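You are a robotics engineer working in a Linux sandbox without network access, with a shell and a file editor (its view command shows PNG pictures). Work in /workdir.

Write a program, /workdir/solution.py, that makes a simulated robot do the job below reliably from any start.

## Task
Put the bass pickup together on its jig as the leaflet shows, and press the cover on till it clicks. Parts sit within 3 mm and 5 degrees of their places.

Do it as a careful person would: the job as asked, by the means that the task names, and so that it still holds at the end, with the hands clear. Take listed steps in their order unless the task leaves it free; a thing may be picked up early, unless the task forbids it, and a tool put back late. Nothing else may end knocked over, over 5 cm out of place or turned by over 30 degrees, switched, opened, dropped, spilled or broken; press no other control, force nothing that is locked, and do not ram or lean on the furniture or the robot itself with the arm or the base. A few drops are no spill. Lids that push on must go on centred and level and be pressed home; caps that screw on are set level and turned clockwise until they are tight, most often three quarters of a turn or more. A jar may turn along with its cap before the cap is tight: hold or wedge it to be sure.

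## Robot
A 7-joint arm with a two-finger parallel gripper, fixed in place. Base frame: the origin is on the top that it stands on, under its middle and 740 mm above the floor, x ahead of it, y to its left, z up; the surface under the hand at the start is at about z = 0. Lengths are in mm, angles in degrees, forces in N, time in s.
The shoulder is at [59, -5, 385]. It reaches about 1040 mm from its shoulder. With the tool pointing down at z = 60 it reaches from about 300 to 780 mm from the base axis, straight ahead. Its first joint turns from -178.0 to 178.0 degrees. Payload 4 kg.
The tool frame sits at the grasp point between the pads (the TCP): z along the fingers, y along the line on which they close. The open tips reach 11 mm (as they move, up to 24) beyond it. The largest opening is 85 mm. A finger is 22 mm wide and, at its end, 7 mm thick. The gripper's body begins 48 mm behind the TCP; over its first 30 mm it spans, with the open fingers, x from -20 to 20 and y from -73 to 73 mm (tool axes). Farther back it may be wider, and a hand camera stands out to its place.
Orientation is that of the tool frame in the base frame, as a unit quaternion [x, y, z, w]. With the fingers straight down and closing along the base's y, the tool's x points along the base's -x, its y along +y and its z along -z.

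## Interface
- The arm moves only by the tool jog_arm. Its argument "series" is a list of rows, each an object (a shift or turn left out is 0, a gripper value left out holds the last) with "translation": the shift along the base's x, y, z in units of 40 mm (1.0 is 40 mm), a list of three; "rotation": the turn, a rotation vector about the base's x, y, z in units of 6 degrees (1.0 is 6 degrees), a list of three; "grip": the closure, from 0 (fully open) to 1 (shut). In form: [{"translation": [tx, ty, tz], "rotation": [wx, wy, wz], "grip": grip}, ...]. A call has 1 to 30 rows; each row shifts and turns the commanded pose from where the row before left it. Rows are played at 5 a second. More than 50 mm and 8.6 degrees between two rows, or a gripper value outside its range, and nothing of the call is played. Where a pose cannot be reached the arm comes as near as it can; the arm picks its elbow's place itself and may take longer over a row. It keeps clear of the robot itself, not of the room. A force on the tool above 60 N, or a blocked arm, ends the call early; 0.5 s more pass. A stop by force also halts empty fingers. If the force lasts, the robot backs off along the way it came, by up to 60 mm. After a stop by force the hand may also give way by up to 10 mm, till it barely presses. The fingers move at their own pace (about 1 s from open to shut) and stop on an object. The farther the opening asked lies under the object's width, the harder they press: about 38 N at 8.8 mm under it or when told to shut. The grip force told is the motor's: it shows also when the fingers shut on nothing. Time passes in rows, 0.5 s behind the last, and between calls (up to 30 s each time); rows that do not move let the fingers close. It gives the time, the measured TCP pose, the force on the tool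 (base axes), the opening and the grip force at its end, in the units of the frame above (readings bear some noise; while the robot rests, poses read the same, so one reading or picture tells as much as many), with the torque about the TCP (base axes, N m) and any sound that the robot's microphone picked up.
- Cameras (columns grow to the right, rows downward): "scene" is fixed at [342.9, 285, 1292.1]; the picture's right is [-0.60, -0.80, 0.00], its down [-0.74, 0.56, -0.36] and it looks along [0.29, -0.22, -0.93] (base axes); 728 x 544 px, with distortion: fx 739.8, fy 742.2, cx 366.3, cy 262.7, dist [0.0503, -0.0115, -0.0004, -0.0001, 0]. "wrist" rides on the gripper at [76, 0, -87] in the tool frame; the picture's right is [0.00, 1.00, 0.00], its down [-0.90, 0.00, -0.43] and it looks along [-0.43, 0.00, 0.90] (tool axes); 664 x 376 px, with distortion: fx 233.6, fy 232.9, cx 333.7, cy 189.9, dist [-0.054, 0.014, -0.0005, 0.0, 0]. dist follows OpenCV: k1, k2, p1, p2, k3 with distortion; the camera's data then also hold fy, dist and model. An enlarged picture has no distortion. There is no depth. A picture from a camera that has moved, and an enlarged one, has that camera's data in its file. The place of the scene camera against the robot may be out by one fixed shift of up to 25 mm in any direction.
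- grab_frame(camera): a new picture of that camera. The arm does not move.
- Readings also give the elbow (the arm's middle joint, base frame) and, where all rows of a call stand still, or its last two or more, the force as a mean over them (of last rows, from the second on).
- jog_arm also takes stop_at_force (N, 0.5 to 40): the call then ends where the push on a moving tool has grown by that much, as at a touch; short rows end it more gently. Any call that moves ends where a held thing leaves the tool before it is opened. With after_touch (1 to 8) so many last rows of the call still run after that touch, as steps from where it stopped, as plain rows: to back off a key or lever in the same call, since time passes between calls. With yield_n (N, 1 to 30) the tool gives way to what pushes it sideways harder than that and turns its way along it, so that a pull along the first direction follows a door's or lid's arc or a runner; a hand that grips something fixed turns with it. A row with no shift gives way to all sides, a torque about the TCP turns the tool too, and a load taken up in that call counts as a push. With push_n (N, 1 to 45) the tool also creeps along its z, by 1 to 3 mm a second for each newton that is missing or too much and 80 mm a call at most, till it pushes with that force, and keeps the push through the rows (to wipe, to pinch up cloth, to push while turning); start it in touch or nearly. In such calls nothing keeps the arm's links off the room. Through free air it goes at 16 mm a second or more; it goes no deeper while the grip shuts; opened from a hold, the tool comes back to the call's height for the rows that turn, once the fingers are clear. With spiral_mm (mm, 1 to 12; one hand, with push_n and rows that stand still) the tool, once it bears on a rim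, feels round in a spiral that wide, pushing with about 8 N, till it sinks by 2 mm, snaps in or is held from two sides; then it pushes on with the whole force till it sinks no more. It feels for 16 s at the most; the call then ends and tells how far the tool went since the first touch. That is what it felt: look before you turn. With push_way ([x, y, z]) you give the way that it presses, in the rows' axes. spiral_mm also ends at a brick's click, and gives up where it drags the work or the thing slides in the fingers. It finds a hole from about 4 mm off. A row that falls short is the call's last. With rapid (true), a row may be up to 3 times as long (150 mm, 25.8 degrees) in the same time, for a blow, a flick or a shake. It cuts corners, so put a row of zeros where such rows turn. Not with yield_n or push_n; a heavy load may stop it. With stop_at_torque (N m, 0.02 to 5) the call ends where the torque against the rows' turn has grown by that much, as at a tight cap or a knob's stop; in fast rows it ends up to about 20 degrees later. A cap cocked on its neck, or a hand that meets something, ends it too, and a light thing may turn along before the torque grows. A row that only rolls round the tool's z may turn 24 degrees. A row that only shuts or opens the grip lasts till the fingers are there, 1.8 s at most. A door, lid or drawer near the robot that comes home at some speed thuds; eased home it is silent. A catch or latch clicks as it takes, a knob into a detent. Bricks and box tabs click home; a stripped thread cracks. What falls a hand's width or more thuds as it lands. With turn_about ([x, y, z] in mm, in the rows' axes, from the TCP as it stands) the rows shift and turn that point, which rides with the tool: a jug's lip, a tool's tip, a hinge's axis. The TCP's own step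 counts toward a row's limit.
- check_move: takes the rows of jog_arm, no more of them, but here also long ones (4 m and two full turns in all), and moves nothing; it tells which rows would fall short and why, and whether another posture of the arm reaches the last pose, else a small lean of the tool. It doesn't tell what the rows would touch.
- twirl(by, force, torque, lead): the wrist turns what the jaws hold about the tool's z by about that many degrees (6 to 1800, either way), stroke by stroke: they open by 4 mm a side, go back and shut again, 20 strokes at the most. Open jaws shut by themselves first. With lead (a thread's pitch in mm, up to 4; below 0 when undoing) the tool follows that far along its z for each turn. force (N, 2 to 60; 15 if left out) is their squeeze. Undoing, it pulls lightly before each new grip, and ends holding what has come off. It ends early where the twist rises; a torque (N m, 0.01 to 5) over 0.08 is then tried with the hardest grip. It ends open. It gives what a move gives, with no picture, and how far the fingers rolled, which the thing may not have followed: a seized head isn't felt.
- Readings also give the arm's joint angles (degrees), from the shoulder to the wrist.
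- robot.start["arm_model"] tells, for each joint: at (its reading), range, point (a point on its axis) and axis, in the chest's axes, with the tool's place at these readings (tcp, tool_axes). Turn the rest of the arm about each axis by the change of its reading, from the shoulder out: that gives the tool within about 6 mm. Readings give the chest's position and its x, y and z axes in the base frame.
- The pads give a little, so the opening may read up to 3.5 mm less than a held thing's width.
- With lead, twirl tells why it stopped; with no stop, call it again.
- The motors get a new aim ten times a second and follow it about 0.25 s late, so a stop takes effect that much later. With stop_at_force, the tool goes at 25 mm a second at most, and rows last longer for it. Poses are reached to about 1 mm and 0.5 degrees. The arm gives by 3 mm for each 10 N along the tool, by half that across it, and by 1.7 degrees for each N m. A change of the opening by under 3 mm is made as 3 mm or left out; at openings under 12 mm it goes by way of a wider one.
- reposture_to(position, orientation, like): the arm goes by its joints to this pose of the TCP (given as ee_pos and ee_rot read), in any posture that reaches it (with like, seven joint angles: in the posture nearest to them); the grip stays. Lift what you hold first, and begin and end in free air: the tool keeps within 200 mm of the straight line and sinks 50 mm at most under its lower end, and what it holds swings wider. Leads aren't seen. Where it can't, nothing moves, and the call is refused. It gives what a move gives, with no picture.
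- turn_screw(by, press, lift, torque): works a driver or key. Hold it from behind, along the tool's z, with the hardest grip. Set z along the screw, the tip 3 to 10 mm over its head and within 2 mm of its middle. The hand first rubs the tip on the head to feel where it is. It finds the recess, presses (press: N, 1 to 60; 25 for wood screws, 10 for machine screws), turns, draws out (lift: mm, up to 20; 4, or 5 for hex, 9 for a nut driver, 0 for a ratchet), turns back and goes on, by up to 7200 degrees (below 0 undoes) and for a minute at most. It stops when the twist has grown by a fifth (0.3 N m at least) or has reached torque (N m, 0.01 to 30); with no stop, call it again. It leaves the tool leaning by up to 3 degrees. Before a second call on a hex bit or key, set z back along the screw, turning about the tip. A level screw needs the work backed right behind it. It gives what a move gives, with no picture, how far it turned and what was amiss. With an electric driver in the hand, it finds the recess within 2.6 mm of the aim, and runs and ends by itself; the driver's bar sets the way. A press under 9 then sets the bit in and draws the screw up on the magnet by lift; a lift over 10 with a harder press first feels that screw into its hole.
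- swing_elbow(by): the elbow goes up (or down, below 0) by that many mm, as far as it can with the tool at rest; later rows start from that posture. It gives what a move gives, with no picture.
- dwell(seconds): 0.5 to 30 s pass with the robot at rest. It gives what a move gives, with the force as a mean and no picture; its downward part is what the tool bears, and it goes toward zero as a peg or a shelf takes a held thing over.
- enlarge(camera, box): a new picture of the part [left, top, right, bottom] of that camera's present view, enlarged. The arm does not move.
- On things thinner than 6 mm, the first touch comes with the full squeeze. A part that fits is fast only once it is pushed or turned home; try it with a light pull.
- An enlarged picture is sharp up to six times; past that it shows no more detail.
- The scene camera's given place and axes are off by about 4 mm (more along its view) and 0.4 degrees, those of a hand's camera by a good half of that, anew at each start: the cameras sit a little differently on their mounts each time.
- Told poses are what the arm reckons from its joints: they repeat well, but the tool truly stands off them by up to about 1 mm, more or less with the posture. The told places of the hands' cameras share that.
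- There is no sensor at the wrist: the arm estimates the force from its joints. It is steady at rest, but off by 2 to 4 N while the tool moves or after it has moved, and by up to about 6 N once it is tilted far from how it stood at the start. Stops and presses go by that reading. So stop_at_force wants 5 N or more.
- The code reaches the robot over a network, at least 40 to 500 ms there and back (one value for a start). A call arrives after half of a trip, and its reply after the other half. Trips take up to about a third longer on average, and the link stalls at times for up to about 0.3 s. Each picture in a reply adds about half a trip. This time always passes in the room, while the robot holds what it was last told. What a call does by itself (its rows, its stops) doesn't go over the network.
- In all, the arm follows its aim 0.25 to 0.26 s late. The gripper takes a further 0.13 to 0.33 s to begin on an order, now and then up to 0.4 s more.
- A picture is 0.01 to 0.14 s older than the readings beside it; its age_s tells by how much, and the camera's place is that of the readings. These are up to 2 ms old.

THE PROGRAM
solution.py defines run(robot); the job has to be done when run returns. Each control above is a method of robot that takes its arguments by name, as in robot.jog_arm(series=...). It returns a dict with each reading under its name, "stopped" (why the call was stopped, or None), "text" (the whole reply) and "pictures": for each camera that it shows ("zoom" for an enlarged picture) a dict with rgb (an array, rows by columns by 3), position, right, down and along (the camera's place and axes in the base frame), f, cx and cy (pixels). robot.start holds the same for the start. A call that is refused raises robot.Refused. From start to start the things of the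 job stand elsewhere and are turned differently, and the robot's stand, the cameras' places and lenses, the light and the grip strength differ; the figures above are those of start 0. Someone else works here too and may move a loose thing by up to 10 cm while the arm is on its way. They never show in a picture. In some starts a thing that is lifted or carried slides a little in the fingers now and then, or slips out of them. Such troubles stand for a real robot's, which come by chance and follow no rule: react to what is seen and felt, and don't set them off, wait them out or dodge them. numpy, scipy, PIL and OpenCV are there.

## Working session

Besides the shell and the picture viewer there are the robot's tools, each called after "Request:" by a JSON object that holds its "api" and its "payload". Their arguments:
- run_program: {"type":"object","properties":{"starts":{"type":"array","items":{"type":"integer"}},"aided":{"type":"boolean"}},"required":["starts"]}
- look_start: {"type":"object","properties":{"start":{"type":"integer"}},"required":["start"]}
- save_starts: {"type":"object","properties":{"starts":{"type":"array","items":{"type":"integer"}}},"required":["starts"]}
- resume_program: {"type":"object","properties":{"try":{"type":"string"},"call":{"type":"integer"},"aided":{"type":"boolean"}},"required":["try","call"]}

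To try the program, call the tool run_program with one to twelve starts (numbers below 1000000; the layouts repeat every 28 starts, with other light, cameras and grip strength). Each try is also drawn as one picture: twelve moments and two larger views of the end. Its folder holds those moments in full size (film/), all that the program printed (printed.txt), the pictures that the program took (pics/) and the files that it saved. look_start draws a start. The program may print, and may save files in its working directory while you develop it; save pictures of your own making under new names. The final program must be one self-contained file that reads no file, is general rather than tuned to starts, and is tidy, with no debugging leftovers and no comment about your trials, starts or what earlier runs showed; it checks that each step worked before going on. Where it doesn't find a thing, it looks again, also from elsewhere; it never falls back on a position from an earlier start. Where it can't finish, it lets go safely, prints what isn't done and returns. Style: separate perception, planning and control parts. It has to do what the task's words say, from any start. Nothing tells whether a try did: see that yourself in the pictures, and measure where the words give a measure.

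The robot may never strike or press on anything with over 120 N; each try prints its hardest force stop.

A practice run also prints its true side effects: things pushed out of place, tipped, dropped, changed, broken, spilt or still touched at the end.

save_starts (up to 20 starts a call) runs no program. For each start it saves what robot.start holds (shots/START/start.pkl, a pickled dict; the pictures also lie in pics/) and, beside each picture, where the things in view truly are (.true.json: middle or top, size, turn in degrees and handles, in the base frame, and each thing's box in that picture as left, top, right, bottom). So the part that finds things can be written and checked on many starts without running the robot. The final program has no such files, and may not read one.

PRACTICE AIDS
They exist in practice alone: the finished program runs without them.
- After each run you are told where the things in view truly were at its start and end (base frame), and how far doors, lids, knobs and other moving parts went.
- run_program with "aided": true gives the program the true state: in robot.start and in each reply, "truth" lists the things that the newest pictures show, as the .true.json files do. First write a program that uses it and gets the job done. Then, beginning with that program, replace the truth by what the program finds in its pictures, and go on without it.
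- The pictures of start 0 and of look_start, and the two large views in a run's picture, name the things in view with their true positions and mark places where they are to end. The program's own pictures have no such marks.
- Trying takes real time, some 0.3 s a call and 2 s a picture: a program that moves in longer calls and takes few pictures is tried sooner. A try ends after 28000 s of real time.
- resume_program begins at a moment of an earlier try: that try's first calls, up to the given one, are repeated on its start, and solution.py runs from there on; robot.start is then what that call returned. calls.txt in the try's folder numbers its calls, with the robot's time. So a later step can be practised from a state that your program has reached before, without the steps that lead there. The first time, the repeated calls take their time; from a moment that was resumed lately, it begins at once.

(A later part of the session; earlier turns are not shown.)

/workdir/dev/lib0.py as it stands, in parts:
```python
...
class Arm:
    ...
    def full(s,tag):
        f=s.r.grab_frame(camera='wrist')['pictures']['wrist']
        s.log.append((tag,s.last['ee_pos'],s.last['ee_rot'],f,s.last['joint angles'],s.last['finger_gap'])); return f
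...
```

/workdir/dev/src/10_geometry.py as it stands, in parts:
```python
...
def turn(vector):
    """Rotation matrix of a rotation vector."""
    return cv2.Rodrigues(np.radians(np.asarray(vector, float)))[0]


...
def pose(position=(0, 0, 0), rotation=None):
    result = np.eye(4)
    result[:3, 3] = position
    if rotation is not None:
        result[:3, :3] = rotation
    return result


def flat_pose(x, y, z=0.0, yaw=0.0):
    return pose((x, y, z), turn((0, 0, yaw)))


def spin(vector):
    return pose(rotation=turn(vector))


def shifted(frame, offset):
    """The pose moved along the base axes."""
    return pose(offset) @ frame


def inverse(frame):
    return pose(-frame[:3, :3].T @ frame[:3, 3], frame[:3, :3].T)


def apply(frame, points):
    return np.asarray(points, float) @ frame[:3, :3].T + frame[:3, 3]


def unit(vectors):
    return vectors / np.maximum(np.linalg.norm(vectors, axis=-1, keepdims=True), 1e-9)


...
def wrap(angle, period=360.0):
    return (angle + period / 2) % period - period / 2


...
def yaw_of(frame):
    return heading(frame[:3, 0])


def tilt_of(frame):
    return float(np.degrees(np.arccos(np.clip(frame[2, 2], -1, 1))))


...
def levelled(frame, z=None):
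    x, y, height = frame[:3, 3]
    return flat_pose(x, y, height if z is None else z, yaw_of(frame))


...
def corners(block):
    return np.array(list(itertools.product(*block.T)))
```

View /workdir/v/a.png

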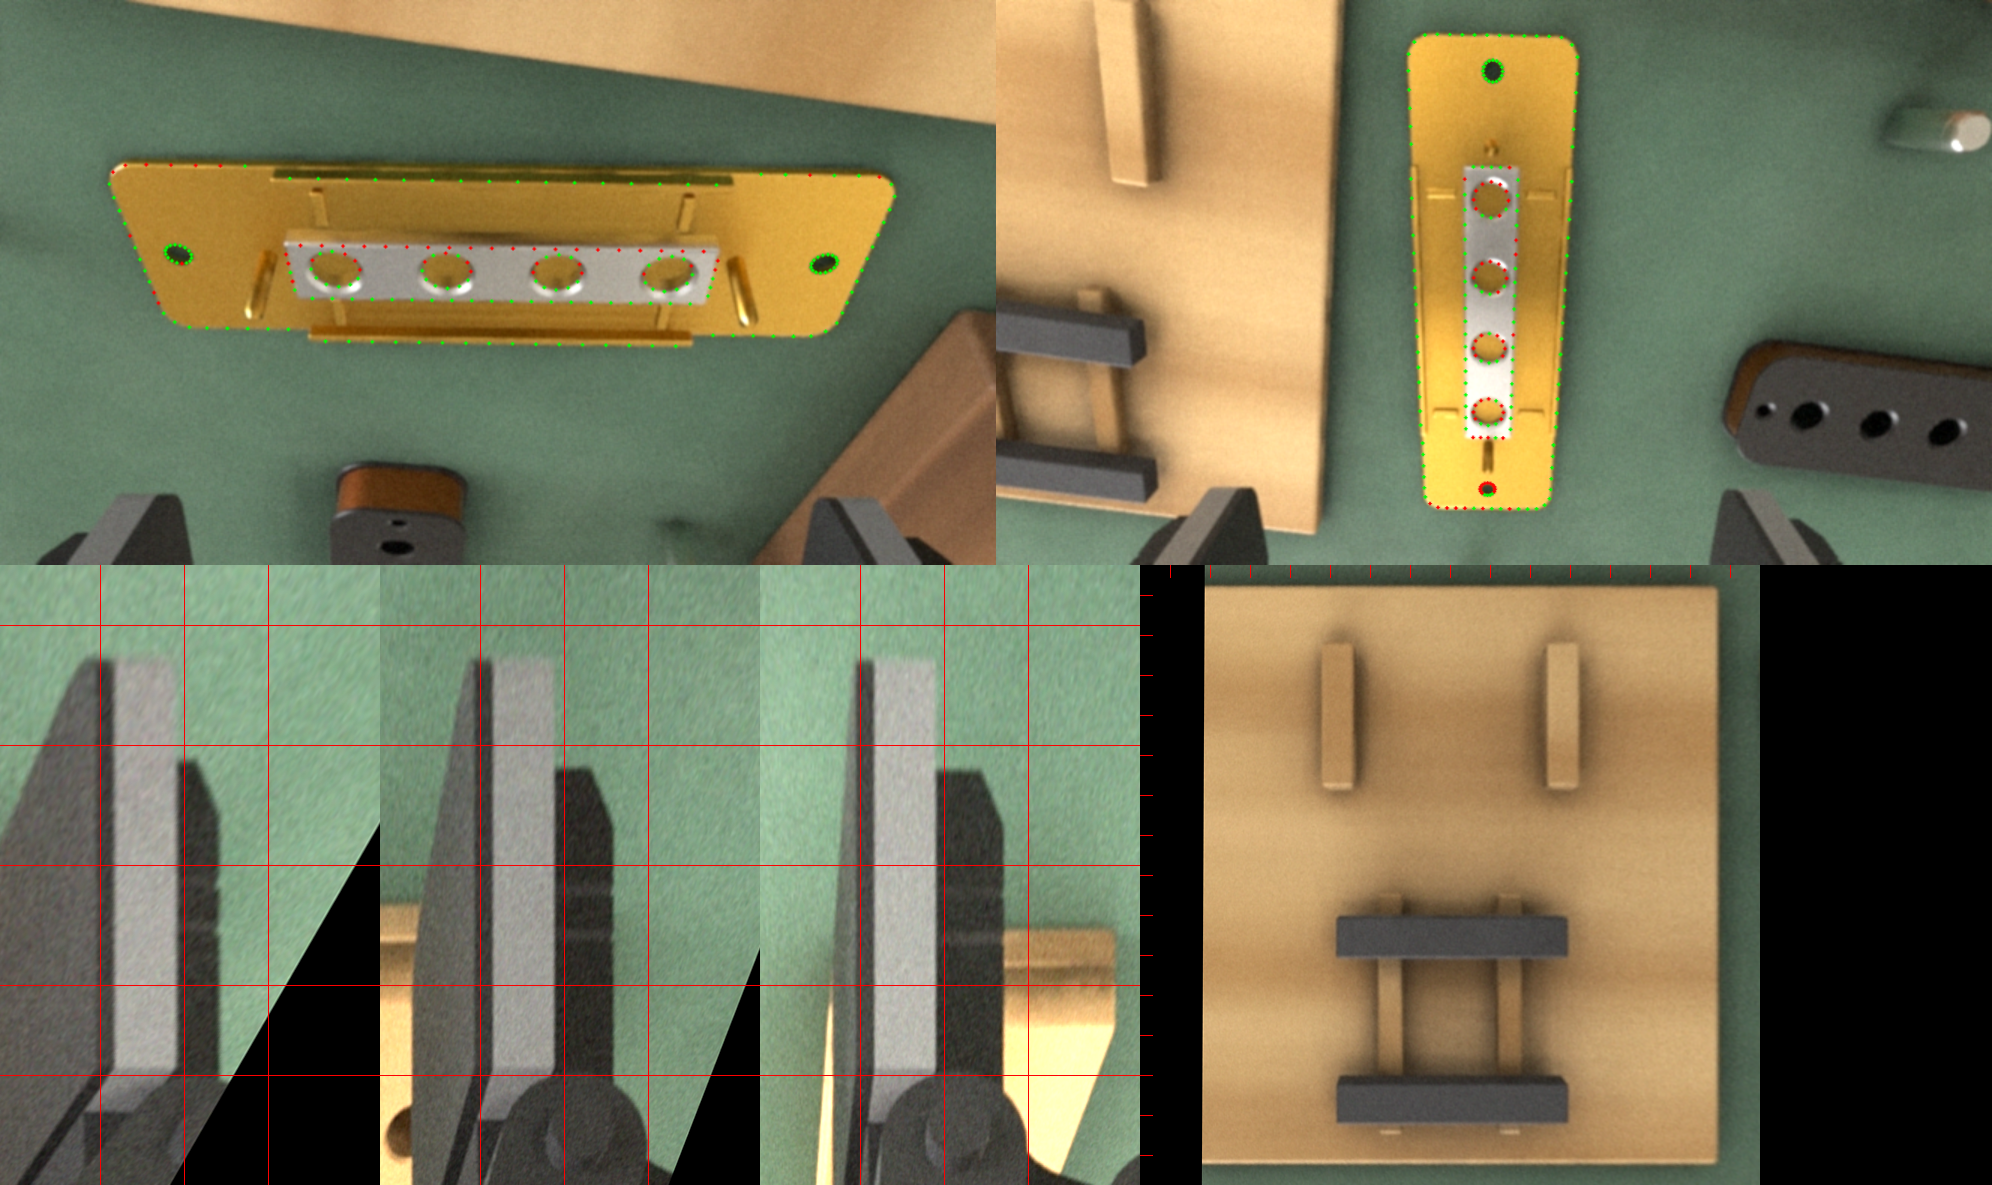

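```bash
cd /workdir; cat > dev/col.py <<'E'
import pickle,glob,numpy as np,cv2,json,itertools
from scipy.spatial.transform import Rotation
exec(open('/workdir/dev/src/10_geometry.py').read())
S={'pickup base plate':[('brass',[(x,y,2) for x in(-50,-20,0,20,50) for y in(-12,12)]),('keeper',[(x,0,6) for x in(-19,0,19)])],
'wound coil':[('coil',[(x,y,13.6) for x in(-30,0,30) for y in(-10,10)])],'pickup cover':[('cream',[(x,y,24.5) for x in(-30,0,30) for y in(-12,12)])],
'ferrite bar':[('bar',[(x,0,22) for x in(-15,0,15)])],'drilled block':[('block',[(x,y,13) for x in(-40,0,40) for y in(-11,11)])],
'parts rest':[('rest',[(x,y,8) for x in(-55,55) for y in(-60,-30,0)])],'pole piece':[('pole',[(0,0,26)])]}
D={}
for f in sorted(glob.glob('runs/005*/log.pkl')):
    L=pickle.load(open(f,'rb')); th={(t['name'],tuple(t['centre'])):t for l in L for t in l[6]}
    out=[]
    for l in L[:4]:
        p=l[3]; im=p['rgb'].astype('f'); b=cv2.blur(im,(5,5))+4
        g=(b[...,0]<.86*b[...,1])&(b[...,2]<.98*b[...,1])&(b[...,1]>35); ref=np.median(b[g],0); out.append(ref.round())
        lg=np.log((im+4)/ref); F=np.stack([lg[...,0]-lg[...,1],lg[...,2]-lg[...,1],lg[...,1]],-1)
        D.setdefault('table',[]).extend(F[g][::500])
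        A=np.array([p['right'],p['down'],p['along']]); K=np.array([[p['f'],0,p['cx']],[0,p['fy'],p['cy']],[0,0,1]])
        for t in th.values():
            if t['tilt']: continue
            for c,pts in S.get(t['name'],[]):
                X=(apply(flat_pose(*t['centre'][:2],0,t['yaw']),pts)-p['position'])@A.T
                uv=cv2.projectPoints(X,np.zeros(3),np.zeros(3),K,p['dist'])[0][:,0].round().astype(int)
                for (u,v),x in zip(uv,X):
                    if 3<v<215 and 60<u<600 and x[2]>0:
                        if c=='pole':
                            w=F[v-2:v+3,u-2:u+3].reshape(-1,3); D.setdefault(c,[]).append(w[np.argsort(w[:,2])[-6:]].mean(0))
                        else: D.setdefault(c,[]).append(F[v,u])
        br=(F[...,0]>.62)&(F[...,2]<.1)&(F[...,2]>-.7); br[215:]=0; br[:,:230]=0; br[:,440:]=0
        br=cv2.erode(br.astype('u1'),np.ones((7,7)))>0; D.setdefault('jig',[]).extend(F[br][::50])
    print(f[5:17],out[0],out[2])
for c,v in D.items():
    v=np.array(v); print(c,len(v),*[np.percentile(v[:,i],[2,15,50,85,98]).round(2) for i in range(3)])
E
python3 dev/col.py
```

```text
005_start0/l [59. 76. 61.] [67. 85. 69.]
005_start1/l [62. 79. 64.] [72. 92. 75.]
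005_start11/ [64. 79. 63.] [73. 90. 72.]
005_start13/ [68. 87. 71.] [68. 87. 71.]
005_start3/l [62. 75. 56.] [56. 68. 51.]
005_start4/l [67. 78. 59.] [70. 82. 63.]
005_start6/l [60. 73. 58.] [64. 77. 61.]
005_start7/l [58. 72. 57.] [63. 78. 63.]
005_start8/l [71. 89. 70.] [73. 91. 72.]
005_start9/l [70. 87. 69.] [63. 79. 63.]
table 5882 [-0.04 -0.02  0.    0.02  0.05] [-0.04 -0.02  0.    0.02  0.04] [-0.39 -0.11  0.    0.09  0.18]
pole 65 [0.18 0.22 0.24 0.25 0.26] [0.06 0.09 0.11 0.12 0.13] [0.26 0.43 0.66 0.79 0.9 ]
cream 92 [0.28 0.29 0.3  0.3  0.31] [-0.05 -0.04 -0.03 -0.02 -0.01] [0.67 0.7  0.73 0.76 0.77]
block 107 [0.41 0.42 0.43 0.46 0.48] [-0.23 -0.21 -0.19 -0.17 -0.15] [0.38 0.43 0.5  0.56 0.58]Traceback (most recent call last):
  File "/workdir/dev/col.py", line 32, in <module>
    v=np.array(v); print(c,len(v),*[np.percentile(v[:,i],[2,15,50,85,98]).round(2) for i in range(3)])
                                                  ~^^^^^
IndexError: too many indices for array: array is 1-dimensional, but 2 were indexed
```

```bash
cd /workdir; sed -i 's/F\[...,0\]>.62/F[...,0]>.42/' dev/col.py; python3 dev/col.py | tail -9
```

```text
pole 65 [0.18 0.22 0.24 0.25 0.26] [0.06 0.09 0.11 0.12 0.13] [0.26 0.43 0.66 0.79 0.9 ]
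cream 92 [0.28 0.29 0.3  0.3  0.31] [-0.05 -0.04 -0.03 -0.02 -0.01] [0.67 0.7  0.73 0.76 0.77]
block 107 [0.41 0.42 0.43 0.46 0.48] [-0.23 -0.21 -0.19 -0.17 -0.15] [0.38 0.43 0.5  0.56 0.58]
jig 2345 [0.48 0.5  0.52 0.54 0.56] [-0.2  -0.17 -0.13 -0.09 -0.06] [-0.31 -0.24 -0.13 -0.03  0.04]
coil 106 [0.21 0.23 0.25 0.28 0.31] [0.06 0.1  0.13 0.15 0.17] [-0.76 -0.66 -0.5  -0.35 -0.24]
rest 76 [0.39 0.41 0.44 0.46 0.48] [-0.26 -0.22 -0.19 -0.16 -0.14] [0.3  0.37 0.43 0.51 0.55]
bar 75 [0.21 0.22 0.23 0.25 0.29] [0.13 0.16 0.18 0.2  0.22] [-0.4  -0.36 -0.3  -0.23 -0.19]
brass 90 [0.44 0.46 0.47 0.51 0.53] [-0.81 -0.74 -0.68 -0.65 -0.43] [-0.16  0.12  0.43  0.67  0.74]
keeper 27 [0.22 0.24 0.24 0.26 0.27] [0.12 0.13 0.15 0.16 0.17] [0.28 0.53 0.75 0.94 0.96]
```

```bash
cd /workdir; cat > dev/src/00_head.py <<'E'
"""Puts a bass pickup together on its jig: plate, two bars, coil, four pole pieces, cover.

The file has these parts: geometry, models of the parts and the hand, perception (finds and
measures things in pictures), planning (grasps and paths), control (moves the arm) and the job.
"""

import itertools
from dataclasses import dataclass

import cv2
import numpy as np
from scipy.spatial.transform import Rotation
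E
cat > dev/src/20_models.py <<'E'


# ======================================================================================
# Models: a part's origin is the middle of its underside and its x runs along its length
# ======================================================================================

JIG_TOP = 20.0
PIN_TOP = 8.0
PLATE_THICKNESS = 2.0
KEEPER_TOP, KEEPER_WIDTH = 6.0, 12.6
POST_TOP = 17.0
POCKET_OFFSET = 11.9
BAR_WIDTH, BAR_HEIGHT = 10.0, 8.0
COIL_WIDTH, COIL_HEIGHT = 32.0, 13.6
POLE_RADIUS, POLE_LENGTH = 4.0, 26.0
POLE_PLACES = (-28.5, -9.5, 9.5, 28.5)
COVER_WIDTH, COVER_HEIGHT = 43.0, 24.5
REST_TOP, RAIL_TOP = 8.0, 14.0
LEAFLET_SLOPE = 63.0


class Shape:
    """The edges of a thing, to look for in pictures, and the boxes that it fills.

    An edge point has a tangent, the normals of the two faces that meet there and the radius
    by which it is rounded. It shows where it is the outline, and a crease shows from all sides.
    """

    def __init__(self, name, size):
        self.name, self.size = name, np.array(size, float)
        self.blocks = []
        self.point, self.tangent, self.face_a, self.face_b = np.zeros((4, 0, 3))
        self.radius, self.crease, self.owner = np.zeros((3, 0))

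    def add_block(self, x, y, z):
        self.blocks.append(box(x, y, z))

    def add_edge(self, points, tangent, face_a, face_b, radius=0.0, crease=False):
        """Adds points of an edge of the block that was added last."""
        values = dict(point=points - radius * (face_a + face_b), tangent=tangent, face_a=face_a,
                      face_b=face_b, radius=radius, crease=crease, owner=len(self.blocks) - 1)
        for name, value in values.items():
            old = getattr(self, name)
            new = np.broadcast_to(value, (len(points),) + old.shape[1:])
            setattr(self, name, np.concatenate([old, new]))

    def add_rim(self, outline, z, face=1, radius=0.0, crease=False):
        points, normals = outline
        self.add_edge(points + z * EZ, np.cross(EZ, normals), face * EZ, normals, radius, crease)

    def add_slab(self, length, width, height, corner=0.0, radius=0.0, spacing=3.0):
        self.add_block(length / 2, width / 2, (0, height))
        outline = rectangle(length / 2, width / 2, corner, spacing)
        self.add_rim(outline, height, 1, radius)
        self.add_rim(outline, 0.0, -1, radius)

    def contour(self, eye):
        """The edge points as they are seen from a place, and which of them show."""
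        sight = eye - self.point
        sees_a, sees_b = dot(self.face_a, sight) > 0, dot(self.face_b, sight) > 0
        outward = unit(np.cross(self.tangent, sight))
        outward *= np.sign(dot(outward, self.face_a + self.face_b))[:, None]
        points = self.point + self.radius[:, None] * outward
        shows = (sees_a != sees_b) | (sees_a & sees_b & (self.crease > 0))
        for index, block in enumerate(self.blocks):
            shows &= (self.owner == index) | ~crosses(block, points, eye)
        return points, shows


def crosses(block, points, eye):
    """Whether the lines from the points to the eye pass through the block."""
    way = eye - points
    span = (block[:, None] - points) / np.where(np.abs(way) < 1e-9, 1e-9, way)
    enter, leave = span.min(0).max(1), span.max(0).min(1)
    return np.maximum(enter, 0.002) < np.minimum(leave, 1.0)


def rectangle(half_x, half_y, corner, spacing):
    """Points and outward normals round a rectangle with rounded corners."""
    points, normals = [], []
    for side in range(4):
        out, along = (half_x, half_y) if side % 2 == 0 else (half_y, half_x)
        reach = along - max(corner, 1.2)
        steps = np.linspace(-reach, reach, max(6, int(2 * reach / spacing)))
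        arc = np.radians(np.linspace(0, 90, int(corner / 2) + 2)[1:-1])
        fan = np.c_[np.cos(arc), np.sin(arc), 0 * arc]
        quarter = turn((0, 0, 90 * side)).T
        points += [(out * EX + np.outer(steps, EY)) @ quarter,
                   (fan * corner + (out - corner, along - corner, 0)) @ quarter]
        normals += [np.tile(EX, (len(steps), 1)) @ quarter, fan @ quarter]
    return np.vstack(points), np.vstack(normals)


def circle(x, radius, count, hole=True):
    arc = np.arange(count) * 2 * np.pi / count
    fan = np.c_[np.cos(arc), np.sin(arc), 0 * arc]
    return fan * radius + x * EX, -fan if hole else fan


def part_of(outline, keep):
    points, normals = outline
    chosen = keep(points)
    return points[chosen], normals[chosen]


def jig_shape():
    shape = Shape("jig", (170, 80, JIG_TOP))
    shape.add_slab(170.3, 80.4, JIG_TOP, corner=1.9, radius=2.1, spacing=4.0)
    shape.add_block(107, 12.1, (0, 3.4))
    tabs = part_of(rectangle(107, 12.1, 0, 3.0), lambda p: np.abs(p[:, 0]) > 88)
    shape.add_rim(tabs, 3.4, crease=True)
    for end in (-1, 1):
        shape.add_block((end * 90, end * 101), 5.5, (0, 8))
        shape.add_block((end * 54, end * 58), 2, (JIG_TOP, JIG_TOP + PIN_TOP))
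    return shape


def plate_shape():
    shape = Shape("base plate", (126, 38, KEEPER_TOP))
    shape.add_block(63, 19, (0, PLATE_THICKNESS))
    ends = part_of(rectangle(63.1, 19, 5.3, 2.5), lambda p: np.abs(p[:, 0]) > 38)
    shape.add_rim(ends, PLATE_THICKNESS, crease=True)
    for end in (-1, 1):
        shape.add_rim(circle(end * 56, 2.2, 12), PLATE_THICKNESS, crease=True)
    shape.add_block(36, KEEPER_WIDTH / 2, (PLATE_THICKNESS, KEEPER_TOP))
    shape.add_rim(rectangle(36.05, KEEPER_WIDTH / 2, 0, 3.0), KEEPER_TOP, crease=True)
    for side in (-1, 1):
        shape.add_block(36, (side * 17.5, side * 19), (PLATE_THICKNESS, 5))
        rail = np.outer(np.linspace(-33, 33, 16), EX) + (0, side * 19, 5)
        shape.add_edge(rail, EX, EZ, side * EY, crease=True)
        shape.add_block((side * 39, side * 42), 1.5, (PLATE_THICKNESS, POST_TOP))
    return shape


def bar_shape():
    shape = Shape("ferrite bar", (56, BAR_WIDTH, BAR_HEIGHT))
    shape.add_slab(56, BAR_WIDTH - 0.1, BAR_HEIGHT, radius=0.4, spacing=2.0)
    for end, side in itertools.product((-1, 1), repeat=2):
        upright = np.outer(np.linspace(1.5, 6.5, 4), EZ) + (end * 28, side * 4.95, 0)
        shape.add_edge(upright, EZ, end * EX, side * EY, 0.4)
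    return shape


def coil_shape():
    shape = Shape("coil", (91, COIL_WIDTH, COIL_HEIGHT))
    shape.add_slab(91.3, COIL_WIDTH - 0.1, COIL_HEIGHT, corner=8.9)
    for x in POLE_PLACES:
        shape.add_rim(circle(x, 4.12, 14), COIL_HEIGHT - 0.4, crease=True)
    for end in (-1, 1):
        shape.add_rim(circle(end * 40.6, 1.75, 8), COIL_HEIGHT - 0.4, crease=True)
    return shape


def pole_shape():
    shape = Shape("pole piece", (8, 8, POLE_LENGTH))
    shape.add_block(POLE_RADIUS, POLE_RADIUS, (0, POLE_LENGTH))
    shape.add_rim(circle(0, 3.2, 24, hole=False), POLE_LENGTH, crease=True)
    shape.add_rim(circle(0, POLE_RADIUS, 24, hole=False), 0.9, -1)
    for quarter in range(4):
        face_a, face_b, _ = turn((0, 0, 90 * quarter + 37)).T
        line = np.outer(np.linspace(3, 23, 12), EZ) + POLE_RADIUS * (face_a + face_b)
        shape.add_edge(line, EZ, face_a, face_b, POLE_RADIUS)
    return shape


def cover_shape():
    shape = Shape("cover", (97, COVER_WIDTH, COVER_HEIGHT))
    shape.add_slab(97.1, COVER_WIDTH + 0.2, COVER_HEIGHT, corner=4.3, radius=1.3)
    for x in POLE_PLACES:
        shape.add_rim(circle(x, 4.5, 14), COVER_HEIGHT)
        shape.add_rim(circle(x, 4.5, 14), COVER_HEIGHT - 2.1, -1)
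    return shape


def rest_shape():
    shape = Shape("parts rest", (140, 150, REST_TOP))
    shape.add_slab(140.3, 150.5, REST_TOP - 0.3, radius=0.8, spacing=6.0)
    for side in (-1, 1):
        shape.add_block((side * 12, side * 18), (-65, -5), (REST_TOP, RAIL_TOP))
        shape.add_block((side * 24, side * 32), (22, 58), (REST_TOP, 16))
    return shape


def drilled_block_shape():
    shape = Shape("drilled block", (120, 40, 14))
    shape.add_slab(121, 40.5, 13.3, radius=0.8, spacing=4.0)
    for x in (-42, -14, 14, 42):
        shape.add_rim(circle(x, 4.3, 10), 13.3, crease=True)
    return shape


def leaflet_shape():
    """The printed sheet: x along its lower edge, y up the sheet, z out of it."""
    shape = Shape("leaflet", (420, 297, 0))
    shape.add_block(210, (0, 297), (-170, 0))
    points, normals = rectangle(210, 148.5, 0, 8.0)
    sides = part_of((points + 148.5 * EY, normals), lambda p: p[:, 1] < 150)
    shape.add_rim(sides, 0.0, crease=True)
    return shape


JIG, PLATE, BAR, COIL = jig_shape(), plate_shape(), bar_shape(), coil_shape()
POLE, COVER, REST = pole_shape(), cover_shape(), rest_shape()
BLOCK, LEAFLET = drilled_block_shape(), leaflet_shape()


@dataclass(eq=False)
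class Thing:
    shape: Shape
    pose: np.ndarray
    match: float = 0.0

    @property
    def middle(self):
        return apply(self.pose, self.shape.size[2] / 2 * EZ)

    @property
    def solids(self):
        return [(self.pose, block) for block in self.shape.blocks]

    def bounds(self, margin=0.0):
        length, width, height = self.shape.size
        return apply(self.pose, corners(box(length / 2 + margin, width / 2 + margin, (0, height))))


def solids_of(things):
    return [solid for thing in things for solid in thing.solids]


FULL_OPENING = 85.2
PAD_HALF_WIDTH, PAD_THICKNESS, PAD_LENGTH = 11.0, 6.6, 37.5


def tip_reach(gap):
    """How far the fingertips stand beyond the TCP; the fingers swing on a link."""
    return float(np.sqrt(57.5 ** 2 - (gap / 2 - 5.5) ** 2) - 33.0)


def pad_blocks(gap):
    tip = tip_reach(gap)
    return [box(PAD_HALF_WIDTH, (side * gap / 2, side * (gap / 2 + PAD_THICKNESS)),
                (tip - PAD_LENGTH, tip)) for side in (-1, 1)]


def finger_blocks(gap):
    """The pads, their backs, the links and the palm, in the tool frame."""
    tip, inner = tip_reach(gap), gap / 2
    blocks = pad_blocks(gap) + [box(20, 73, (-85, tip - 62))]
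    for side in (-1, 1):
        blocks.append(box(9, (side * (inner + 6), side * (inner + 13)), (tip - 40, tip - 9)))
        blocks.append(box(19, (side * inner, side * (inner + 40)), (tip - 62, tip - 37)))
    return blocks


def hand_blocks(gap):
    """The fingers, the gripper's body, the camera and the wrist, in the tool frame."""
    return finger_blocks(gap) + [box(42, 66, (-150, -75)), box((30, 104), 28, (-130, -64)),
                                 box(50, 50, (-360, -150)), box(92, 50, (-235, -145))]
E
cat > dev/src/30_vision.py <<'E'


# ======================================================================================
# Perception: pictures
# ======================================================================================

# Colours against the green mat: log(red / green), log(blue / green), their spreads, and the
# range of log(green).
COLOURS = {
    "mat": (0.00, 0.00, 0.06, 0.06, (-1.0, 0.45)),
    "walnut": (0.52, -0.13, 0.08, 0.10, (-0.7, 0.15)),
    "beech": (0.43, -0.19, 0.07, 0.08, (0.1, 0.75)),
    "brass": (0.48, -0.72, 0.14, 0.24, (-0.6, 1.1)),
    "black": (0.24, 0.15, 0.09, 0.10, (-1.6, -0.05)),
    "cream": (0.30, -0.03, 0.06, 0.06, (0.35, 1.1)),
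    "paper": (0.25, 0.08, 0.07, 0.08, (0.45, 1.5)),
}


class View:
    """A picture without distortion, with the camera's place and what blocks its sight."""

    def __init__(self, picture, correction=np.eye(4), hiders=()):
        self.focal = float(picture["f"])
        self.centre = np.array([picture["cx"], picture["cy"]], float)
        axes = np.array([picture["right"], picture["down"], picture["along"]], float).T
        self.told = pose(picture["position"], Rotation.from_matrix(axes).as_matrix())
        self.pose = self.told @ correction
        self.hiders = list(hiders)
        self.rgb = self._undistorted(picture).astype(np.float32)
        self.size = np.array(self.rgb.shape[1::-1])
        self.smooth = cv2.GaussianBlur(self.rgb, (0, 0), 0.6 if "dist" in picture else 1.0)

    def _undistorted(self, picture):
        rgb = np.ascontiguousarray(picture["rgb"])
        if picture.get("dist") is None:
            return rgb
        (cx, cy), f = self.centre, self.focal
        lens = np.array([[f, 0, cx], [0, picture.get("fy", f), cy], [0, 0, 1]])
        ideal = np.array([[f, 0, cx], [0, f, cy], [0, 0, 1]])
        maps = cv2.initUndistortRectifyMap(lens, np.array(picture["dist"], float), None, ideal,
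                                           rgb.shape[1::-1], cv2.CV_32FC1)
        return cv2.remap(rgb, *maps, cv2.INTER_CUBIC, borderMode=cv2.BORDER_REPLICATE)

    @property
    def eye(self):
        return self.pose[:3, 3]

    def local(self, points):
        return apply(inverse(self.pose), points)

    def pixels(self, local):
        return local[..., :2] / np.maximum(local[..., 2:], 1.0) * self.focal + self.centre

    def contains(self, pixels, border=3):
        return np.all((pixels > border) & (pixels < self.size - 1 - border), axis=-1)

    def shows(self, points, hiders=()):
        """Which of the points lie in the picture with nothing in front of them."""
        local = self.local(points)
        free = self.contains(self.pixels(local)) & (local[:, 2] > 20)
        for frame, block in self.hiders + list(hiders):
            back = inverse(frame)
            free &= ~crosses(block, apply(back, points), apply(back, self.eye))
        return free

    def free_mask(self):
        mask = np.ones(self.rgb.shape[:2], np.uint8)
        for frame, block in self.hiders:
            outline = self.pixels(self.local(apply(frame, corners(block))))
            cv2.fillConvexPoly(mask, cv2.convexHull(np.clip(outline, -4e3, 4e3).astype(np.int32)), 0)
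        return cv2.erode(mask, np.ones((5, 5), np.uint8), borderValue=0).astype(np.float32)

    def relative_colours(self):
        """The picture divided by the mat's colour, which takes out exposure and colour cast."""
        rgb = self.rgb + 4.0
        soft = cv2.blur(rgb, (5, 5))[::3, ::3].reshape(-1, 3)
        redness = soft[:, 0] / soft[:, 1]
        lit = soft[:, 1] > 30
        greenest = np.percentile(redness[lit], 3) if lit.any() else 1.0
        mat = lit & (redness < greenest + 0.08) & (soft[:, 2] < soft[:, 1])
        return rgb / (np.median(soft[mat], axis=0) if mat.any() else np.median(soft, axis=0))


def sample(image, pixels):
    flat = pixels.reshape(len(pixels), -1, 2).astype(np.float32)
    values = cv2.remap(image, flat, None, cv2.INTER_LINEAR, borderMode=cv2.BORDER_REPLICATE)
    return values.reshape(pixels.shape[:-1] + image.shape[2:])


def likeness(colours, name):
    """From 0 to 1: how much colours that are relative to the mat look like a material."""
    red, blue, red_spread, blue_spread, (dark, light) = COLOURS[name]
    r, g, b = np.moveaxis(np.log(np.maximum(colours, 1e-3)), -1, 0)
    off = ((r - g - red) / red_spread) ** 2 + ((b - g - blue) / blue_spread) ** 2
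    off += ((g - np.clip(g, dark, light)) / 0.08) ** 2
    return (1 / (1 + (off / 2.5) ** 3)).astype(np.float32)


# ======================================================================================
# Perception: fitting models to the edges in pictures
# ======================================================================================

@dataclass
class Edges:
    """Model points and, for each, the plane through the eye in which its edge was found."""

    view: View
    points: np.ndarray
    normals: np.ndarray
    found: np.ndarray
    grain: float

    def misfit(self, motion=np.eye(4)):
        return dot(self.normals, apply(motion, self.points) - self.view.eye)


def find_edges(view, things, reach, hiders=()):
    """Looks across each visible model edge, up to `reach` mm, for the nearest clear step."""
    points, tangents = [], []
    for thing in things:
        outline, shows = thing.shape.contour(apply(inverse(thing.pose), view.eye))
        outline = apply(thing.pose, outline)
        others = solids_of(other for other in things if other is not thing)
        shows &= view.shows(outline, list(hiders) + others)
        points.append(outline[shows])
        tangents.append(thing.shape.tangent[shows] @ thing.pose[:3, :3].T)
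    points, tangents = np.vstack(points), np.vstack(tangents)
    if len(points) < 6:
        return None
    local = view.local(points)
    grain = float(np.median(local[:, 2])) / view.focal
    pixels = view.pixels(local)
    along = unit(view.pixels(view.local(points + 0.1 * tangents)) - pixels)
    across = along[:, ::-1] * (1, -1)
    span = int(np.clip(reach / grain, 2, 60))
    offsets = np.arange(-span - 2, span + 3)
    stagger = np.array([-1, 0, 1]) * np.clip(0.4 / grain, 0.7, 3.0)
    grid = (pixels[:, None, None] + along[:, None, None] * stagger[:, None, None]
            + across[:, None, None] * offsets[:, None])
    profile = sample(view.smooth, grid).mean(1)
    step = np.linalg.norm(profile[:, 2:] - profile[:, :-2], axis=2)
    step /= profile.mean((1, 2))[:, None] + 25.0
    before, here, after = step[:, :-2], step[:, 1:-1], step[:, 2:]
    peaks = here * (here >= before) * (here >= after)
    best = np.arange(len(points)), (peaks * np.exp(-(offsets[2:-2] / span) ** 2)).argmax(1)
    bend = np.minimum(before[best] - 2 * here[best] + after[best], -1e-6)
    shift = offsets[2:-2][best[1]] + np.clip(0.5 * (before[best] - after[best]) / bend, -0.5, 0.5)
    seen = pixels + across * shift[:, None]
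    rays = np.c_[(seen - view.centre) / view.focal, np.ones(len(seen))]
    normals = unit(np.cross(rays, np.c_[along, 0 * shift])) @ view.pose[:3, :3].T
    return Edges(view, points, normals, (peaks[best] > 0.045) & view.contains(seen), grain)


def edge_weights(edges, misfit, reach):
    scale = max(0.25 * reach, 0.6 * edges.grain)
    return edges.found / (1 + (misfit / scale) ** 2) ** 2 / (0.2 + edges.grain) ** 2


def match_of(all_edges):
    """The share of the visible model edges that lie on edges in the pictures."""
    hits = sum(np.sum(e.found & (np.abs(e.misfit()) < 0.22 + 0.55 * e.grain)) / e.grain ** 2
               for e in all_edges)
    count = sum(len(e.points) / e.grain ** 2 for e in all_edges)
    return float(hits / count) if count else 0.0


def narrowing(reach):
    """Search widths from the given one down to a fine one."""
    return np.geomspace(max(reach, 0.9), 0.7, 3 + int(reach > 1.6) + 2 * int(reach > 3.5))


def fit_motion(things, views, spread, reach, axes=np.eye(3), hiders=()):
    """The one rigid motion that lays the things on their edges, and how well they then match.

    `spread` tells how far the shifts along `axes` and the turns about them may be trusted to go.
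    """
    pivot = things[0].middle
    stiffness = np.diag(np.asarray(spread, float) ** -2)
    change, motion = np.zeros(6), np.eye(4)

    def moved_edges(width):
        moved = [Thing(thing.shape, motion @ thing.pose) for thing in things]
        return [e for e in (find_edges(view, moved, width, hiders) for view in views) if e]

    for width in narrowing(reach):
        all_edges = moved_edges(width)
        centre = apply(motion, pivot)
        rows = [(e, e.misfit(), np.c_[e.normals @ axes,
                                      np.radians(np.cross(e.points - centre, e.normals) @ axes)])
                for e in all_edges]
        step = np.zeros(6)
        for softness in (3.0, 2.0, 1.0, 1.0):
            matrix, vector = stiffness.copy(), stiffness @ change
            for edges, misfit, slope in rows:
                weights = edge_weights(edges, misfit + slope @ step, width * softness)
                matrix += slope.T @ (slope * weights[:, None])
                vector += slope.T @ (weights * misfit)
            step = -np.linalg.solve(matrix, vector)
        change += step
        motion = pose(pivot + axes @ change[:3], turn(axes @ change[3:])) @ pose(-pivot)
    return motion, match_of(moved_edges(0.7))


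def fit(thing, views, spread, reach, axes=np.eye(3), hiders=()):
    motion, match = fit_motion([thing], views, spread, reach, axes, hiders)
    return Thing(thing.shape, motion @ thing.pose, match)


def best_fit(guesses, views, spread, reach, enough, axes=np.eye(3), hiders=()):
    """Fits one guess after the other until one matches well enough; gives the best."""
    best = None
    for guess in guesses:
        result = fit(guess, views, spread, reach, axes, hiders)
        if best is None or result.match > best.match + 0.02:
            best = result
        if best.match >= enough:
            break
    return best


def calibrate(jig, views):
    """How the camera sits off its told place, from views of the jig from several sides."""
    stiffness = np.diag(np.array([2.5] * 3 + [0.35] * 3 + [10, 10, 0.5, 0.03, 0.03, 5]) ** -2.0)
    change = np.zeros(12)
    correction, moved = np.eye(4), jig
    for width in (5.0, 4.0, 3.0, 2.0, 1.3, 0.9, 0.7):
        rows = []
        for view in views:
            view.pose = view.told @ correction
            edges = find_edges(view, [moved], width)
            if edges:
                normals = edges.normals @ view.pose[:3, :3]
                lever = np.cross(edges.points - moved.pose[:3, 3], edges.normals)
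                swing = np.cross(normals, view.local(edges.points))
                slope = np.c_[-normals, np.radians(swing), edges.normals, np.radians(lever)]
                rows.append((edges, edges.misfit(), slope))
        step = np.zeros(12)
        for softness in (3.0, 2.0, 1.0, 1.0):
            matrix, vector = stiffness.copy(), stiffness @ change
            for edges, misfit, slope in rows:
                weights = edge_weights(edges, misfit + slope @ step, width * softness)
                matrix += slope.T @ (slope * weights[:, None])
                vector += slope.T @ (weights * misfit)
            step = -np.linalg.solve(matrix, vector)
        change += step
        correction = pose(change[:3], turn(change[3:6]))
        moved = Thing(JIG, shifted(jig.pose, change[6:9]) @ spin(change[9:]))
    for view in views:
        view.pose = view.told @ correction
    moved.match = match_of([e for e in (find_edges(view, [moved], 0.7) for view in views) if e])
    return correction, moved
E
cat > dev/src/35_detect.py <<'E'


# ======================================================================================
# Perception: finding things on the table
# ======================================================================================

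LYING_FLAT = (8, 8, 0.7, 0.1, 0.1, 8)
LYING_ANYHOW = (8, 8, 8, 8, 8, 8)
MATERIALS = {JIG: "walnut", REST: "beech", BLOCK: "beech", PLATE: "brass", BAR: "black",
             COIL: "black", COVER: "cream"}
GOOD_MATCH = 0.55


class TopView:
    """Pictures joined into one view from straight above, sharp at a chosen height."""

    def __init__(self, views, centre, half_size, cell=2.0):
        self.centre, self.cell = np.asarray(centre, float)[:2], cell
        self.count = 2 * int(half_size / cell) + 1
        self.layers = [(view, np.dstack([view.relative_colours(), view.free_mask()]))
                       for view in views]

    def place(self, cells):
        return (np.asarray(cells) - self.count // 2) * self.cell + self.centre

    def colours_at(self, points):
        """The colours at a grid of points, from the steepest views; zero where none sees."""
        total = np.zeros(points.shape[:-1] + (4,), np.float32)
        for view, layer in self.layers:
            local = view.local(points)
            values = sample(layer, np.clip(view.pixels(local), -2, view.size + 1))
            steepness = (view.eye[2] - points[..., 2]) / np.linalg.norm(local, axis=-1)
            weight = values[..., 3] * (local[..., 2] > 20) * steepness ** 12
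            weight *= (view.focal / view.eye[2]) ** 2
            values[..., 3] = 1.0
            total += values * weight[..., None]
        return total[..., :3] / np.maximum(total[..., 3:], 1e-12)

    def colours(self, height):
        flat = self.place(np.dstack(np.meshgrid(*[np.arange(self.count)] * 2)))
        return self.colours_at(np.dstack([flat, np.full(flat.shape[:2], height)]))

    def share(self, points, *materials):
        colours = self.colours_at(np.asarray(points, float)[None])[0]
        seen = colours.any(axis=1)
        found = sum(likeness(colours[seen], name) for name in materials)
        return float(np.minimum(found, 1).mean()) if seen.any() else 0.0

    def search(self, terms, yaws, count, apart):
        """The best places (score, x, y, yaw) of a pattern of weighted rectangles.

        A term is a map, a weight for its sum over a rectangle, and that rectangle's x and y span.
        """
        size = int(self.count * 1.42) | 1
        best, best_yaw = np.full((2, self.count, self.count), -9.0, np.float32)
        for yaw in yaws:
            warp = cv2.getRotationMatrix2D((self.count // 2,) * 2, yaw, 1.0)
            warp[:, 2] += (size - self.count) // 2
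            turned, score = {}, np.zeros((size, size), np.float32)
            for layer, weight, x_span, y_span in terms:
                if id(layer) not in turned:
                    turned[id(layer)] = cv2.warpAffine(layer, warp, (size, size))
                low, high = np.array([x_span, y_span]).T / self.cell
                kernel = tuple(int(k) | 1 for k in high - low)
                means = cv2.blur(turned[id(layer)], kernel, borderType=cv2.BORDER_CONSTANT)
                score += weight * np.roll(means, -np.round((low + high) / 2).astype(int), (1, 0))
            score = cv2.warpAffine(score, warp, best.shape, flags=cv2.WARP_INVERSE_MAP | 1)
            best_yaw[score > best] = yaw
            best = np.maximum(best, score)
        places = []
        for _ in range(count):
            _, score, _, cell = cv2.minMaxLoc(best)
            places.append((score, *self.place(cell), float(best_yaw[cell[::-1]])))
            cv2.circle(best, cell, int(apart / self.cell), -9.0, -1)
        return places


def rough_places(top, shape, base_height, count):
    """Places where a patch of the shape's colour and size lies on the table."""
    length, width, height = shape.size
    layer = likeness(top.colours(base_height + height), MATERIALS[shape])
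    areas = [(length + 2 * grow) * (width + 2 * grow) for grow in (3, 9)]
    terms = [(layer, weight, (-length / 2 - grow, length / 2 + grow),
              (-width / 2 - grow, width / 2 + grow))
             for weight, grow in ((1.0, -1), (areas[0] / (areas[1] - areas[0]), 3),
                                  (-areas[1] / (areas[1] - areas[0]), 9))]
    around = rectangle(length / 2 + 16, width / 2 + 16, 0, 6.0)[0]
    ground = ("mat", "beech", "walnut", "brass") if shape in (BAR, PLATE) else ("mat",)
    things = [Thing(shape, flat_pose(x, y, base_height, yaw), score)
              for score, x, y, yaw in top.search(terms, range(0, 180, 5), count, width * 0.9)]
    return [thing for thing in things
            if thing.match > 0.25 and top.share(apply(thing.pose, around), *ground) > 0.25]


def views_of(thing, views, limit=3):
    """The views that show most of the thing, the nearest first."""
    points = thing.bounds()
    useful = [view for view in views if view.shows(points).mean() > 0.4]
    return sorted(useful, key=lambda view: np.linalg.norm(view.eye - thing.middle))[:limit]


def along_sight(thing, view, rise):
    """The thing's pose, higher by `rise` but at the same place in the view."""
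    sight = view.eye - thing.middle
    return shifted(thing.pose, sight * rise / sight[2])


def settle(thing, views, reach=6.0):
    """Fits a roughly placed thing: lying flat if that matches, else leaning on something."""
    views = views_of(thing, views)
    if not views:
        return Thing(thing.shape, thing.pose)
    best = fit(thing, views, LYING_FLAT, reach)
    if thing.shape in (PLATE, BAR, COIL, COVER) and best.match < 0.9:
        guesses = [Thing(thing.shape, along_sight(thing, views[0], rise) @ spin((0, pitch, 0)))
                   for rise, pitch in ((3, 0), (9, -8), (9, 8), (16, -12), (16, 12), (14, 0))]
        leaning = best_fit(guesses, views, LYING_ANYHOW, reach, 0.92)
        if leaning.match > best.match + 0.06 and leaning.bounds()[:, 2].min() > -4:
            best = leaning
    return best


def overlaps(thing, others):
    """Whether the thing's middle lies in the room that another one takes up."""
    for other in others:
        local = apply(inverse(other.pose), thing.middle)
        if np.all(np.abs(local[:2]) < other.shape.size[:2] / 2 + 1) and (
                local[2] < other.shape.size[2] + (1 if thing.shape is not other.shape else 15)):
            return True
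    return False


def find_things(top, views, shape, wanted, known=()):
    """Up to `wanted` things of a shape that are not among the known ones, the best first."""
    rough = [thing for base in ((RAIL_TOP, 0.0) if shape is BAR else (0.0,))
             for thing in rough_places(top, shape, base, wanted + 2)]
    fitted = [settle(thing, views) for thing in rough if not overlaps(thing, known)]
    chosen = []
    for thing in sorted(fitted, key=lambda thing: -thing.match):
        if thing.match > GOOD_MATCH and not overlaps(thing, chosen + list(known)):
            chosen.append(thing)
    if shape is REST:
        chosen = [with_rails_placed(top, thing) for thing in chosen]
    return chosen[:wanted]


def with_rails_placed(top, rest):
    """The rest is nearly symmetric; the bars lie on the half that holds the long rails."""
    xs, ys = np.meshgrid(np.arange(-30, 31, 4), np.arange(-62, -8, 3))
    points = np.c_[xs.ravel(), ys.ravel(), np.full(xs.size, RAIL_TOP)]
    turns = [rest.pose, rest.pose @ spin((0, 0, 180))]
    return Thing(REST, min(turns, key=lambda frame: top.share(apply(frame, points), "beech")),
                 rest.match)


def find_leaflet(top, views):
    """The leaflet, by its white lower edge on the mat and then by its outline."""
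    colours = top.colours(0.0)
    paper, mat = likeness(colours, "paper"), likeness(colours, "mat")
    terms = [(paper, 1.0, (-205, 205), (1, 15)), (mat, 1.0, (-205, 205), (-15, -3)),
             (mat, 0.35, (-245, -220), (0, 30)), (mat, 0.35, (220, 245), (0, 30))]
    guesses = [Thing(LEAFLET, flat_pose(x, y, 1.0, yaw) @ spin((LEAFLET_SLOPE, 0, 0)))
               for score, x, y, yaw in top.search(terms, range(0, 360, 3), 4, 60) if score > 1.2]
    fitted = [fit(guess, views, (15, 15, 1, 0.3, 0.3, 4), 12.0) for guess in guesses]
    return [thing for thing in sorted(fitted, key=lambda t: -t.match)[:1] if thing.match > 0.5]


def find_poles(views, centre, half_size, known):
    """Standing pole pieces, by their small bright tops; the clearest first."""
    top = TopView(views, centre, half_size, cell=1.0)
    colours = top.colours(POLE_LENGTH)
    blue = np.ascontiguousarray(colours[..., 2])
    disc = cv2.getStructuringElement(cv2.MORPH_ELLIPSE, (15, 15))
    spots = cv2.GaussianBlur(cv2.morphologyEx(blue, cv2.MORPH_TOPHAT, disc), (0, 0), 2.0)
    poles, hiders = [], solids_of(known)
    for _ in range(40):
        _, contrast, _, cell = cv2.minMaxLoc(spots)
        if contrast < 0.22:
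            break
        cv2.circle(spots, cell, 9, 0.0, -1)
        pole = Thing(POLE, flat_pose(*top.place(cell)), contrast)
        head = apply(pole.pose, POLE_LENGTH * EZ)
        around = circle(0, 11, 24)[0] + head
        if overlaps(pole, known) or top.share(around, "mat", "walnut", "beech", "black") < 0.55:
            continue
        if top.share(around, "mat") < 0.15:
            continue
        witnesses = [(view, layer) for view, layer in top.layers
                     if view.shows(head[None], hiders)[0]]
        witnesses.sort(key=lambda pair: np.linalg.norm(pair[0].eye - head))
        brightness = [head_brightness(view, layer, head) for view, layer in witnesses[:2]]
        if brightness and min(brightness) > 1.2 and not steel_behind(witnesses[0][0], head, known):
            poles.append(pole)
    return poles


def head_brightness(view, layer, head):
    """How bright the spot is that a pole's top would make, allowing for a small shift."""
    grid = np.dstack(np.meshgrid(*[np.linspace(-3, 3, 5)] * 2, 0.0)) + head
    return float(np.sort(sample(layer, view.pixels(view.local(grid)))[..., 2], axis=None)[-4])


def steel_behind(view, head, known):
    """Whether a bright spot may be a shiny place on a known thing that lies in line with it."""
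    beyond = head + (head - view.eye) * 0.2
    shiny = [(thing.pose, block + np.array([[-3.0], [3.0]])) for thing in known
             for block in thing.shape.blocks[1 if thing.shape is JIG else 0:]
             if thing.shape in (JIG, PLATE, COVER, LEAFLET)]
    return any(crosses(block, apply(inverse(frame), beyond[None]),
                       apply(inverse(frame), view.eye))[0] for frame, block in shiny)
E
cat > dev/build.py <<'E'
import glob
src=''.join(open(f).read() for f in sorted(glob.glob('/workdir/dev/src/*.py')))
open('/workdir/dev/sol.py','w').write(src)
E
cat > dev/t_det.py <<'E'
import sys,time,glob,pickle; sys.path.insert(0,'/workdir/dev')
import build; from sol import *
N={'pickup base plate':PLATE,'ferrite bar':BAR,'pole piece':POLE,'wound coil':COIL,'pickup cover':COVER,'drilled block':BLOCK,'parts rest':REST,'leaflet':LEAFLET}
for f in sorted(glob.glob('/workdir/runs/005*/log.pkl')):
    if len(sys.argv)>1 and f.split('start')[1].split('/')[0] not in sys.argv[1:]: continue
    L=pickle.load(open(f,'rb')); th={(t['name'],tuple(t['centre'])):t for l in L for t in l[6]}
    t0=time.time()
    V=[View(l[3],hiders=[(pose(l[1],Rotation.from_quat(l[2]).as_matrix()),b) for b in finger_blocks(85.2)]) for l in L[:4]]
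    c=(V[1].eye+V[2].eye)/2; c[:2]-=50*unit(c[:2]-[60,0]); top=TopView(V,c,480)
    K=find_leaflet(top,V)
    for s,n in((JIG,1),(REST,1),(BLOCK,1),(PLATE,1),(COIL,1),(COVER,1),(BAR,2)): K+=find_things(top,V,s,n,K)
    K+=find_poles(V,c,450,K)
    o=''
    for k in K:
        c=[t for t in th.values() if N.get(t['name']) is k.shape]
        if c and k.shape is not LEAFLET:
            t=min(c,key=lambda t:np.linalg.norm(k.middle[:2]-t['centre'][:2]))
            o+=' %s m%.2f d%.0f'%(k.shape.name[-5:],k.match,np.linalg.norm(k.middle[:2]-t['centre'][:2]))+('' if k.shape is POLE else ' y%.0f'%wrap(yaw_of(k.pose)-t['yaw'],360 if k.shape is REST else 180))+(' t%.0f/%d z%.0f'%(tilt_of(k.pose),t['tilt'],k.pose[2,3]) if t['tilt'] or tilt_of(k.pose)>1 else '')+';'
        elif c: o+=' leaf m%.2f %s y%.0f;'%(k.match,apply(inverse(levelled(k.pose)),c[0]['centre'])[:2].round(),wrap(yaw_of(k.pose)-c[0]['yaw']))
        else: o+=' %s m%.2f;'%(k.shape.name,k.match)
    print(f[18:25],len(K),round(time.time()-t0,1),o)
E
python3 dev/t_det.py
```

```text
start0/ 11 16.2  leaf m0.88 [ 1. 96.] y0; jig m0.83;  rest m0.87 d3 y0; block m0.68 d2 y0; plate m0.62 d3 y1 t0/12 z0; coil m0.71 d2 y1; cover m0.93 d1 y1; e bar m1.00 d1 y1; e bar m0.87 d2 y0; piece m1.45 d388; piece m1.21 d3;
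start1/ 13 15.4  leaf m0.90 [ 2. 94.] y-0; jig m0.88;  rest m0.90 d1 y0; block m0.65 d2 y0; plate m0.91 d2 y1 t8/9 z9; coil m0.91 d2 y1 t6/0 z-1; cover m0.91 d2 y0; e bar m0.88 d2 y1; e bar m0.70 d2 y1; piece m1.05 d2; piece m0.97 d4; piece m0.90 d3; piece m0.83 d542;
start11 15 14.5  leaf m0.93 [ 1. 94.] y-0; jig m0.92;  rest m1.00 d2 y-0; block m0.69 d2 y0; plate m0.92 d2 y0; coil m0.83 d1 y-0; cover m0.99 d2 y0; e bar m0.97 d2 y-0; e bar m0.90 d7 y3 t11/0 z39; piece m1.41 d317; piece m1.38 d2; piece m1.11 d2; piece m1.05 d3; piece m1.04 d331; piece m1.01 d2;
start13 11 9.0  leaf m0.89 [-0. 95.] y-0; jig m0.86;  rest m0.72 d2 y0; block m0.75 d3 y-0; coil m0.80 d4 y0; cover m0.93 d3 y-1; e bar m0.90 d2 y0; e bar m0.89 d2 y0; piece m1.06 d3; piece m1.06 d3; piece m0.85 d5;
start3/ 10 8.0  leaf m0.93 [ 2. 97.] y0; jig m0.94;  rest m0.82 d4 y0; block m0.71 d3 y0; plate m0.91 d4 y0 t5/4 z5; coil m0.79 d4 y1; cover m0.97 d3 y-0; e bar m0.94 d3 y1; e bar m0.75 d3 y1; piece m1.23 d5;
start4/ 6 8.8  leaf m0.78 [  0. 104.] y1; plate m0.61 d4 y0; e bar m1.00 d5 y0 t2/0 z9; e bar m0.72 d3 y4 t15/0 z19; piece m1.00 d8; piece m0.79 d4;
start6/ 12 8.4  leaf m0.96 [-3. 95.] y-1; jig m0.91;  rest m0.82 d3 y0; block m0.80 d2 y0; plate m0.78 d2 y0 t4/4 z3; coil m0.74 d2 y0; cover m0.97 d3 y0; e bar m0.93 d3 y0 t2/0 z12; e bar m0.78 d3 y-1 t13/0 z16; piece m1.10 d4; piece m0.90 d3; piece m0.89 d2;
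start7/ 12 7.3  leaf m0.93 [-1. 96.] y-0; jig m0.84; block m0.72 d2 y0; plate m0.95 d2 y0; coil m0.84 d2 y1; cover m0.97 d2 y-0; e bar m1.00 d3 y1; e bar m0.99 d3 y1; piece m1.22 d2; piece m1.16 d2; piece m1.13 d227; piece m1.08 d224;
start8/ 12 8.6  leaf m0.92 [-1. 97.] y-1; jig m0.86;  rest m1.00 d3 y-0; block m0.69 d4 y0; plate m0.90 d3 y-0; coil m0.82 d3 y-1; cover m0.94 d2 y-0; e bar m0.82 d2 y-1 t10/0 z17; e bar m0.81 d2 y2 t19/0 z24; piece m1.36 d294; piece m1.20 d4; piece m0.96 d3;
start9/ 15 9.3  leaf m0.82 [-8. 96.] y0; jig m0.81;  rest m1.00 d1 y0; block m0.86 d1 y-0; plate m0.83 d0 y1; coil m0.64 d0 y0; cover m0.86 d1 y0; e bar m0.93 d2 y2 t6/0 z18; e bar m0.82 d1 y-0; piece m1.42 d339; piece m1.17 d347; piece m1.14 d359; piece m1.07 d1; piece m1.02 d1; piece m0.99 d1;
```

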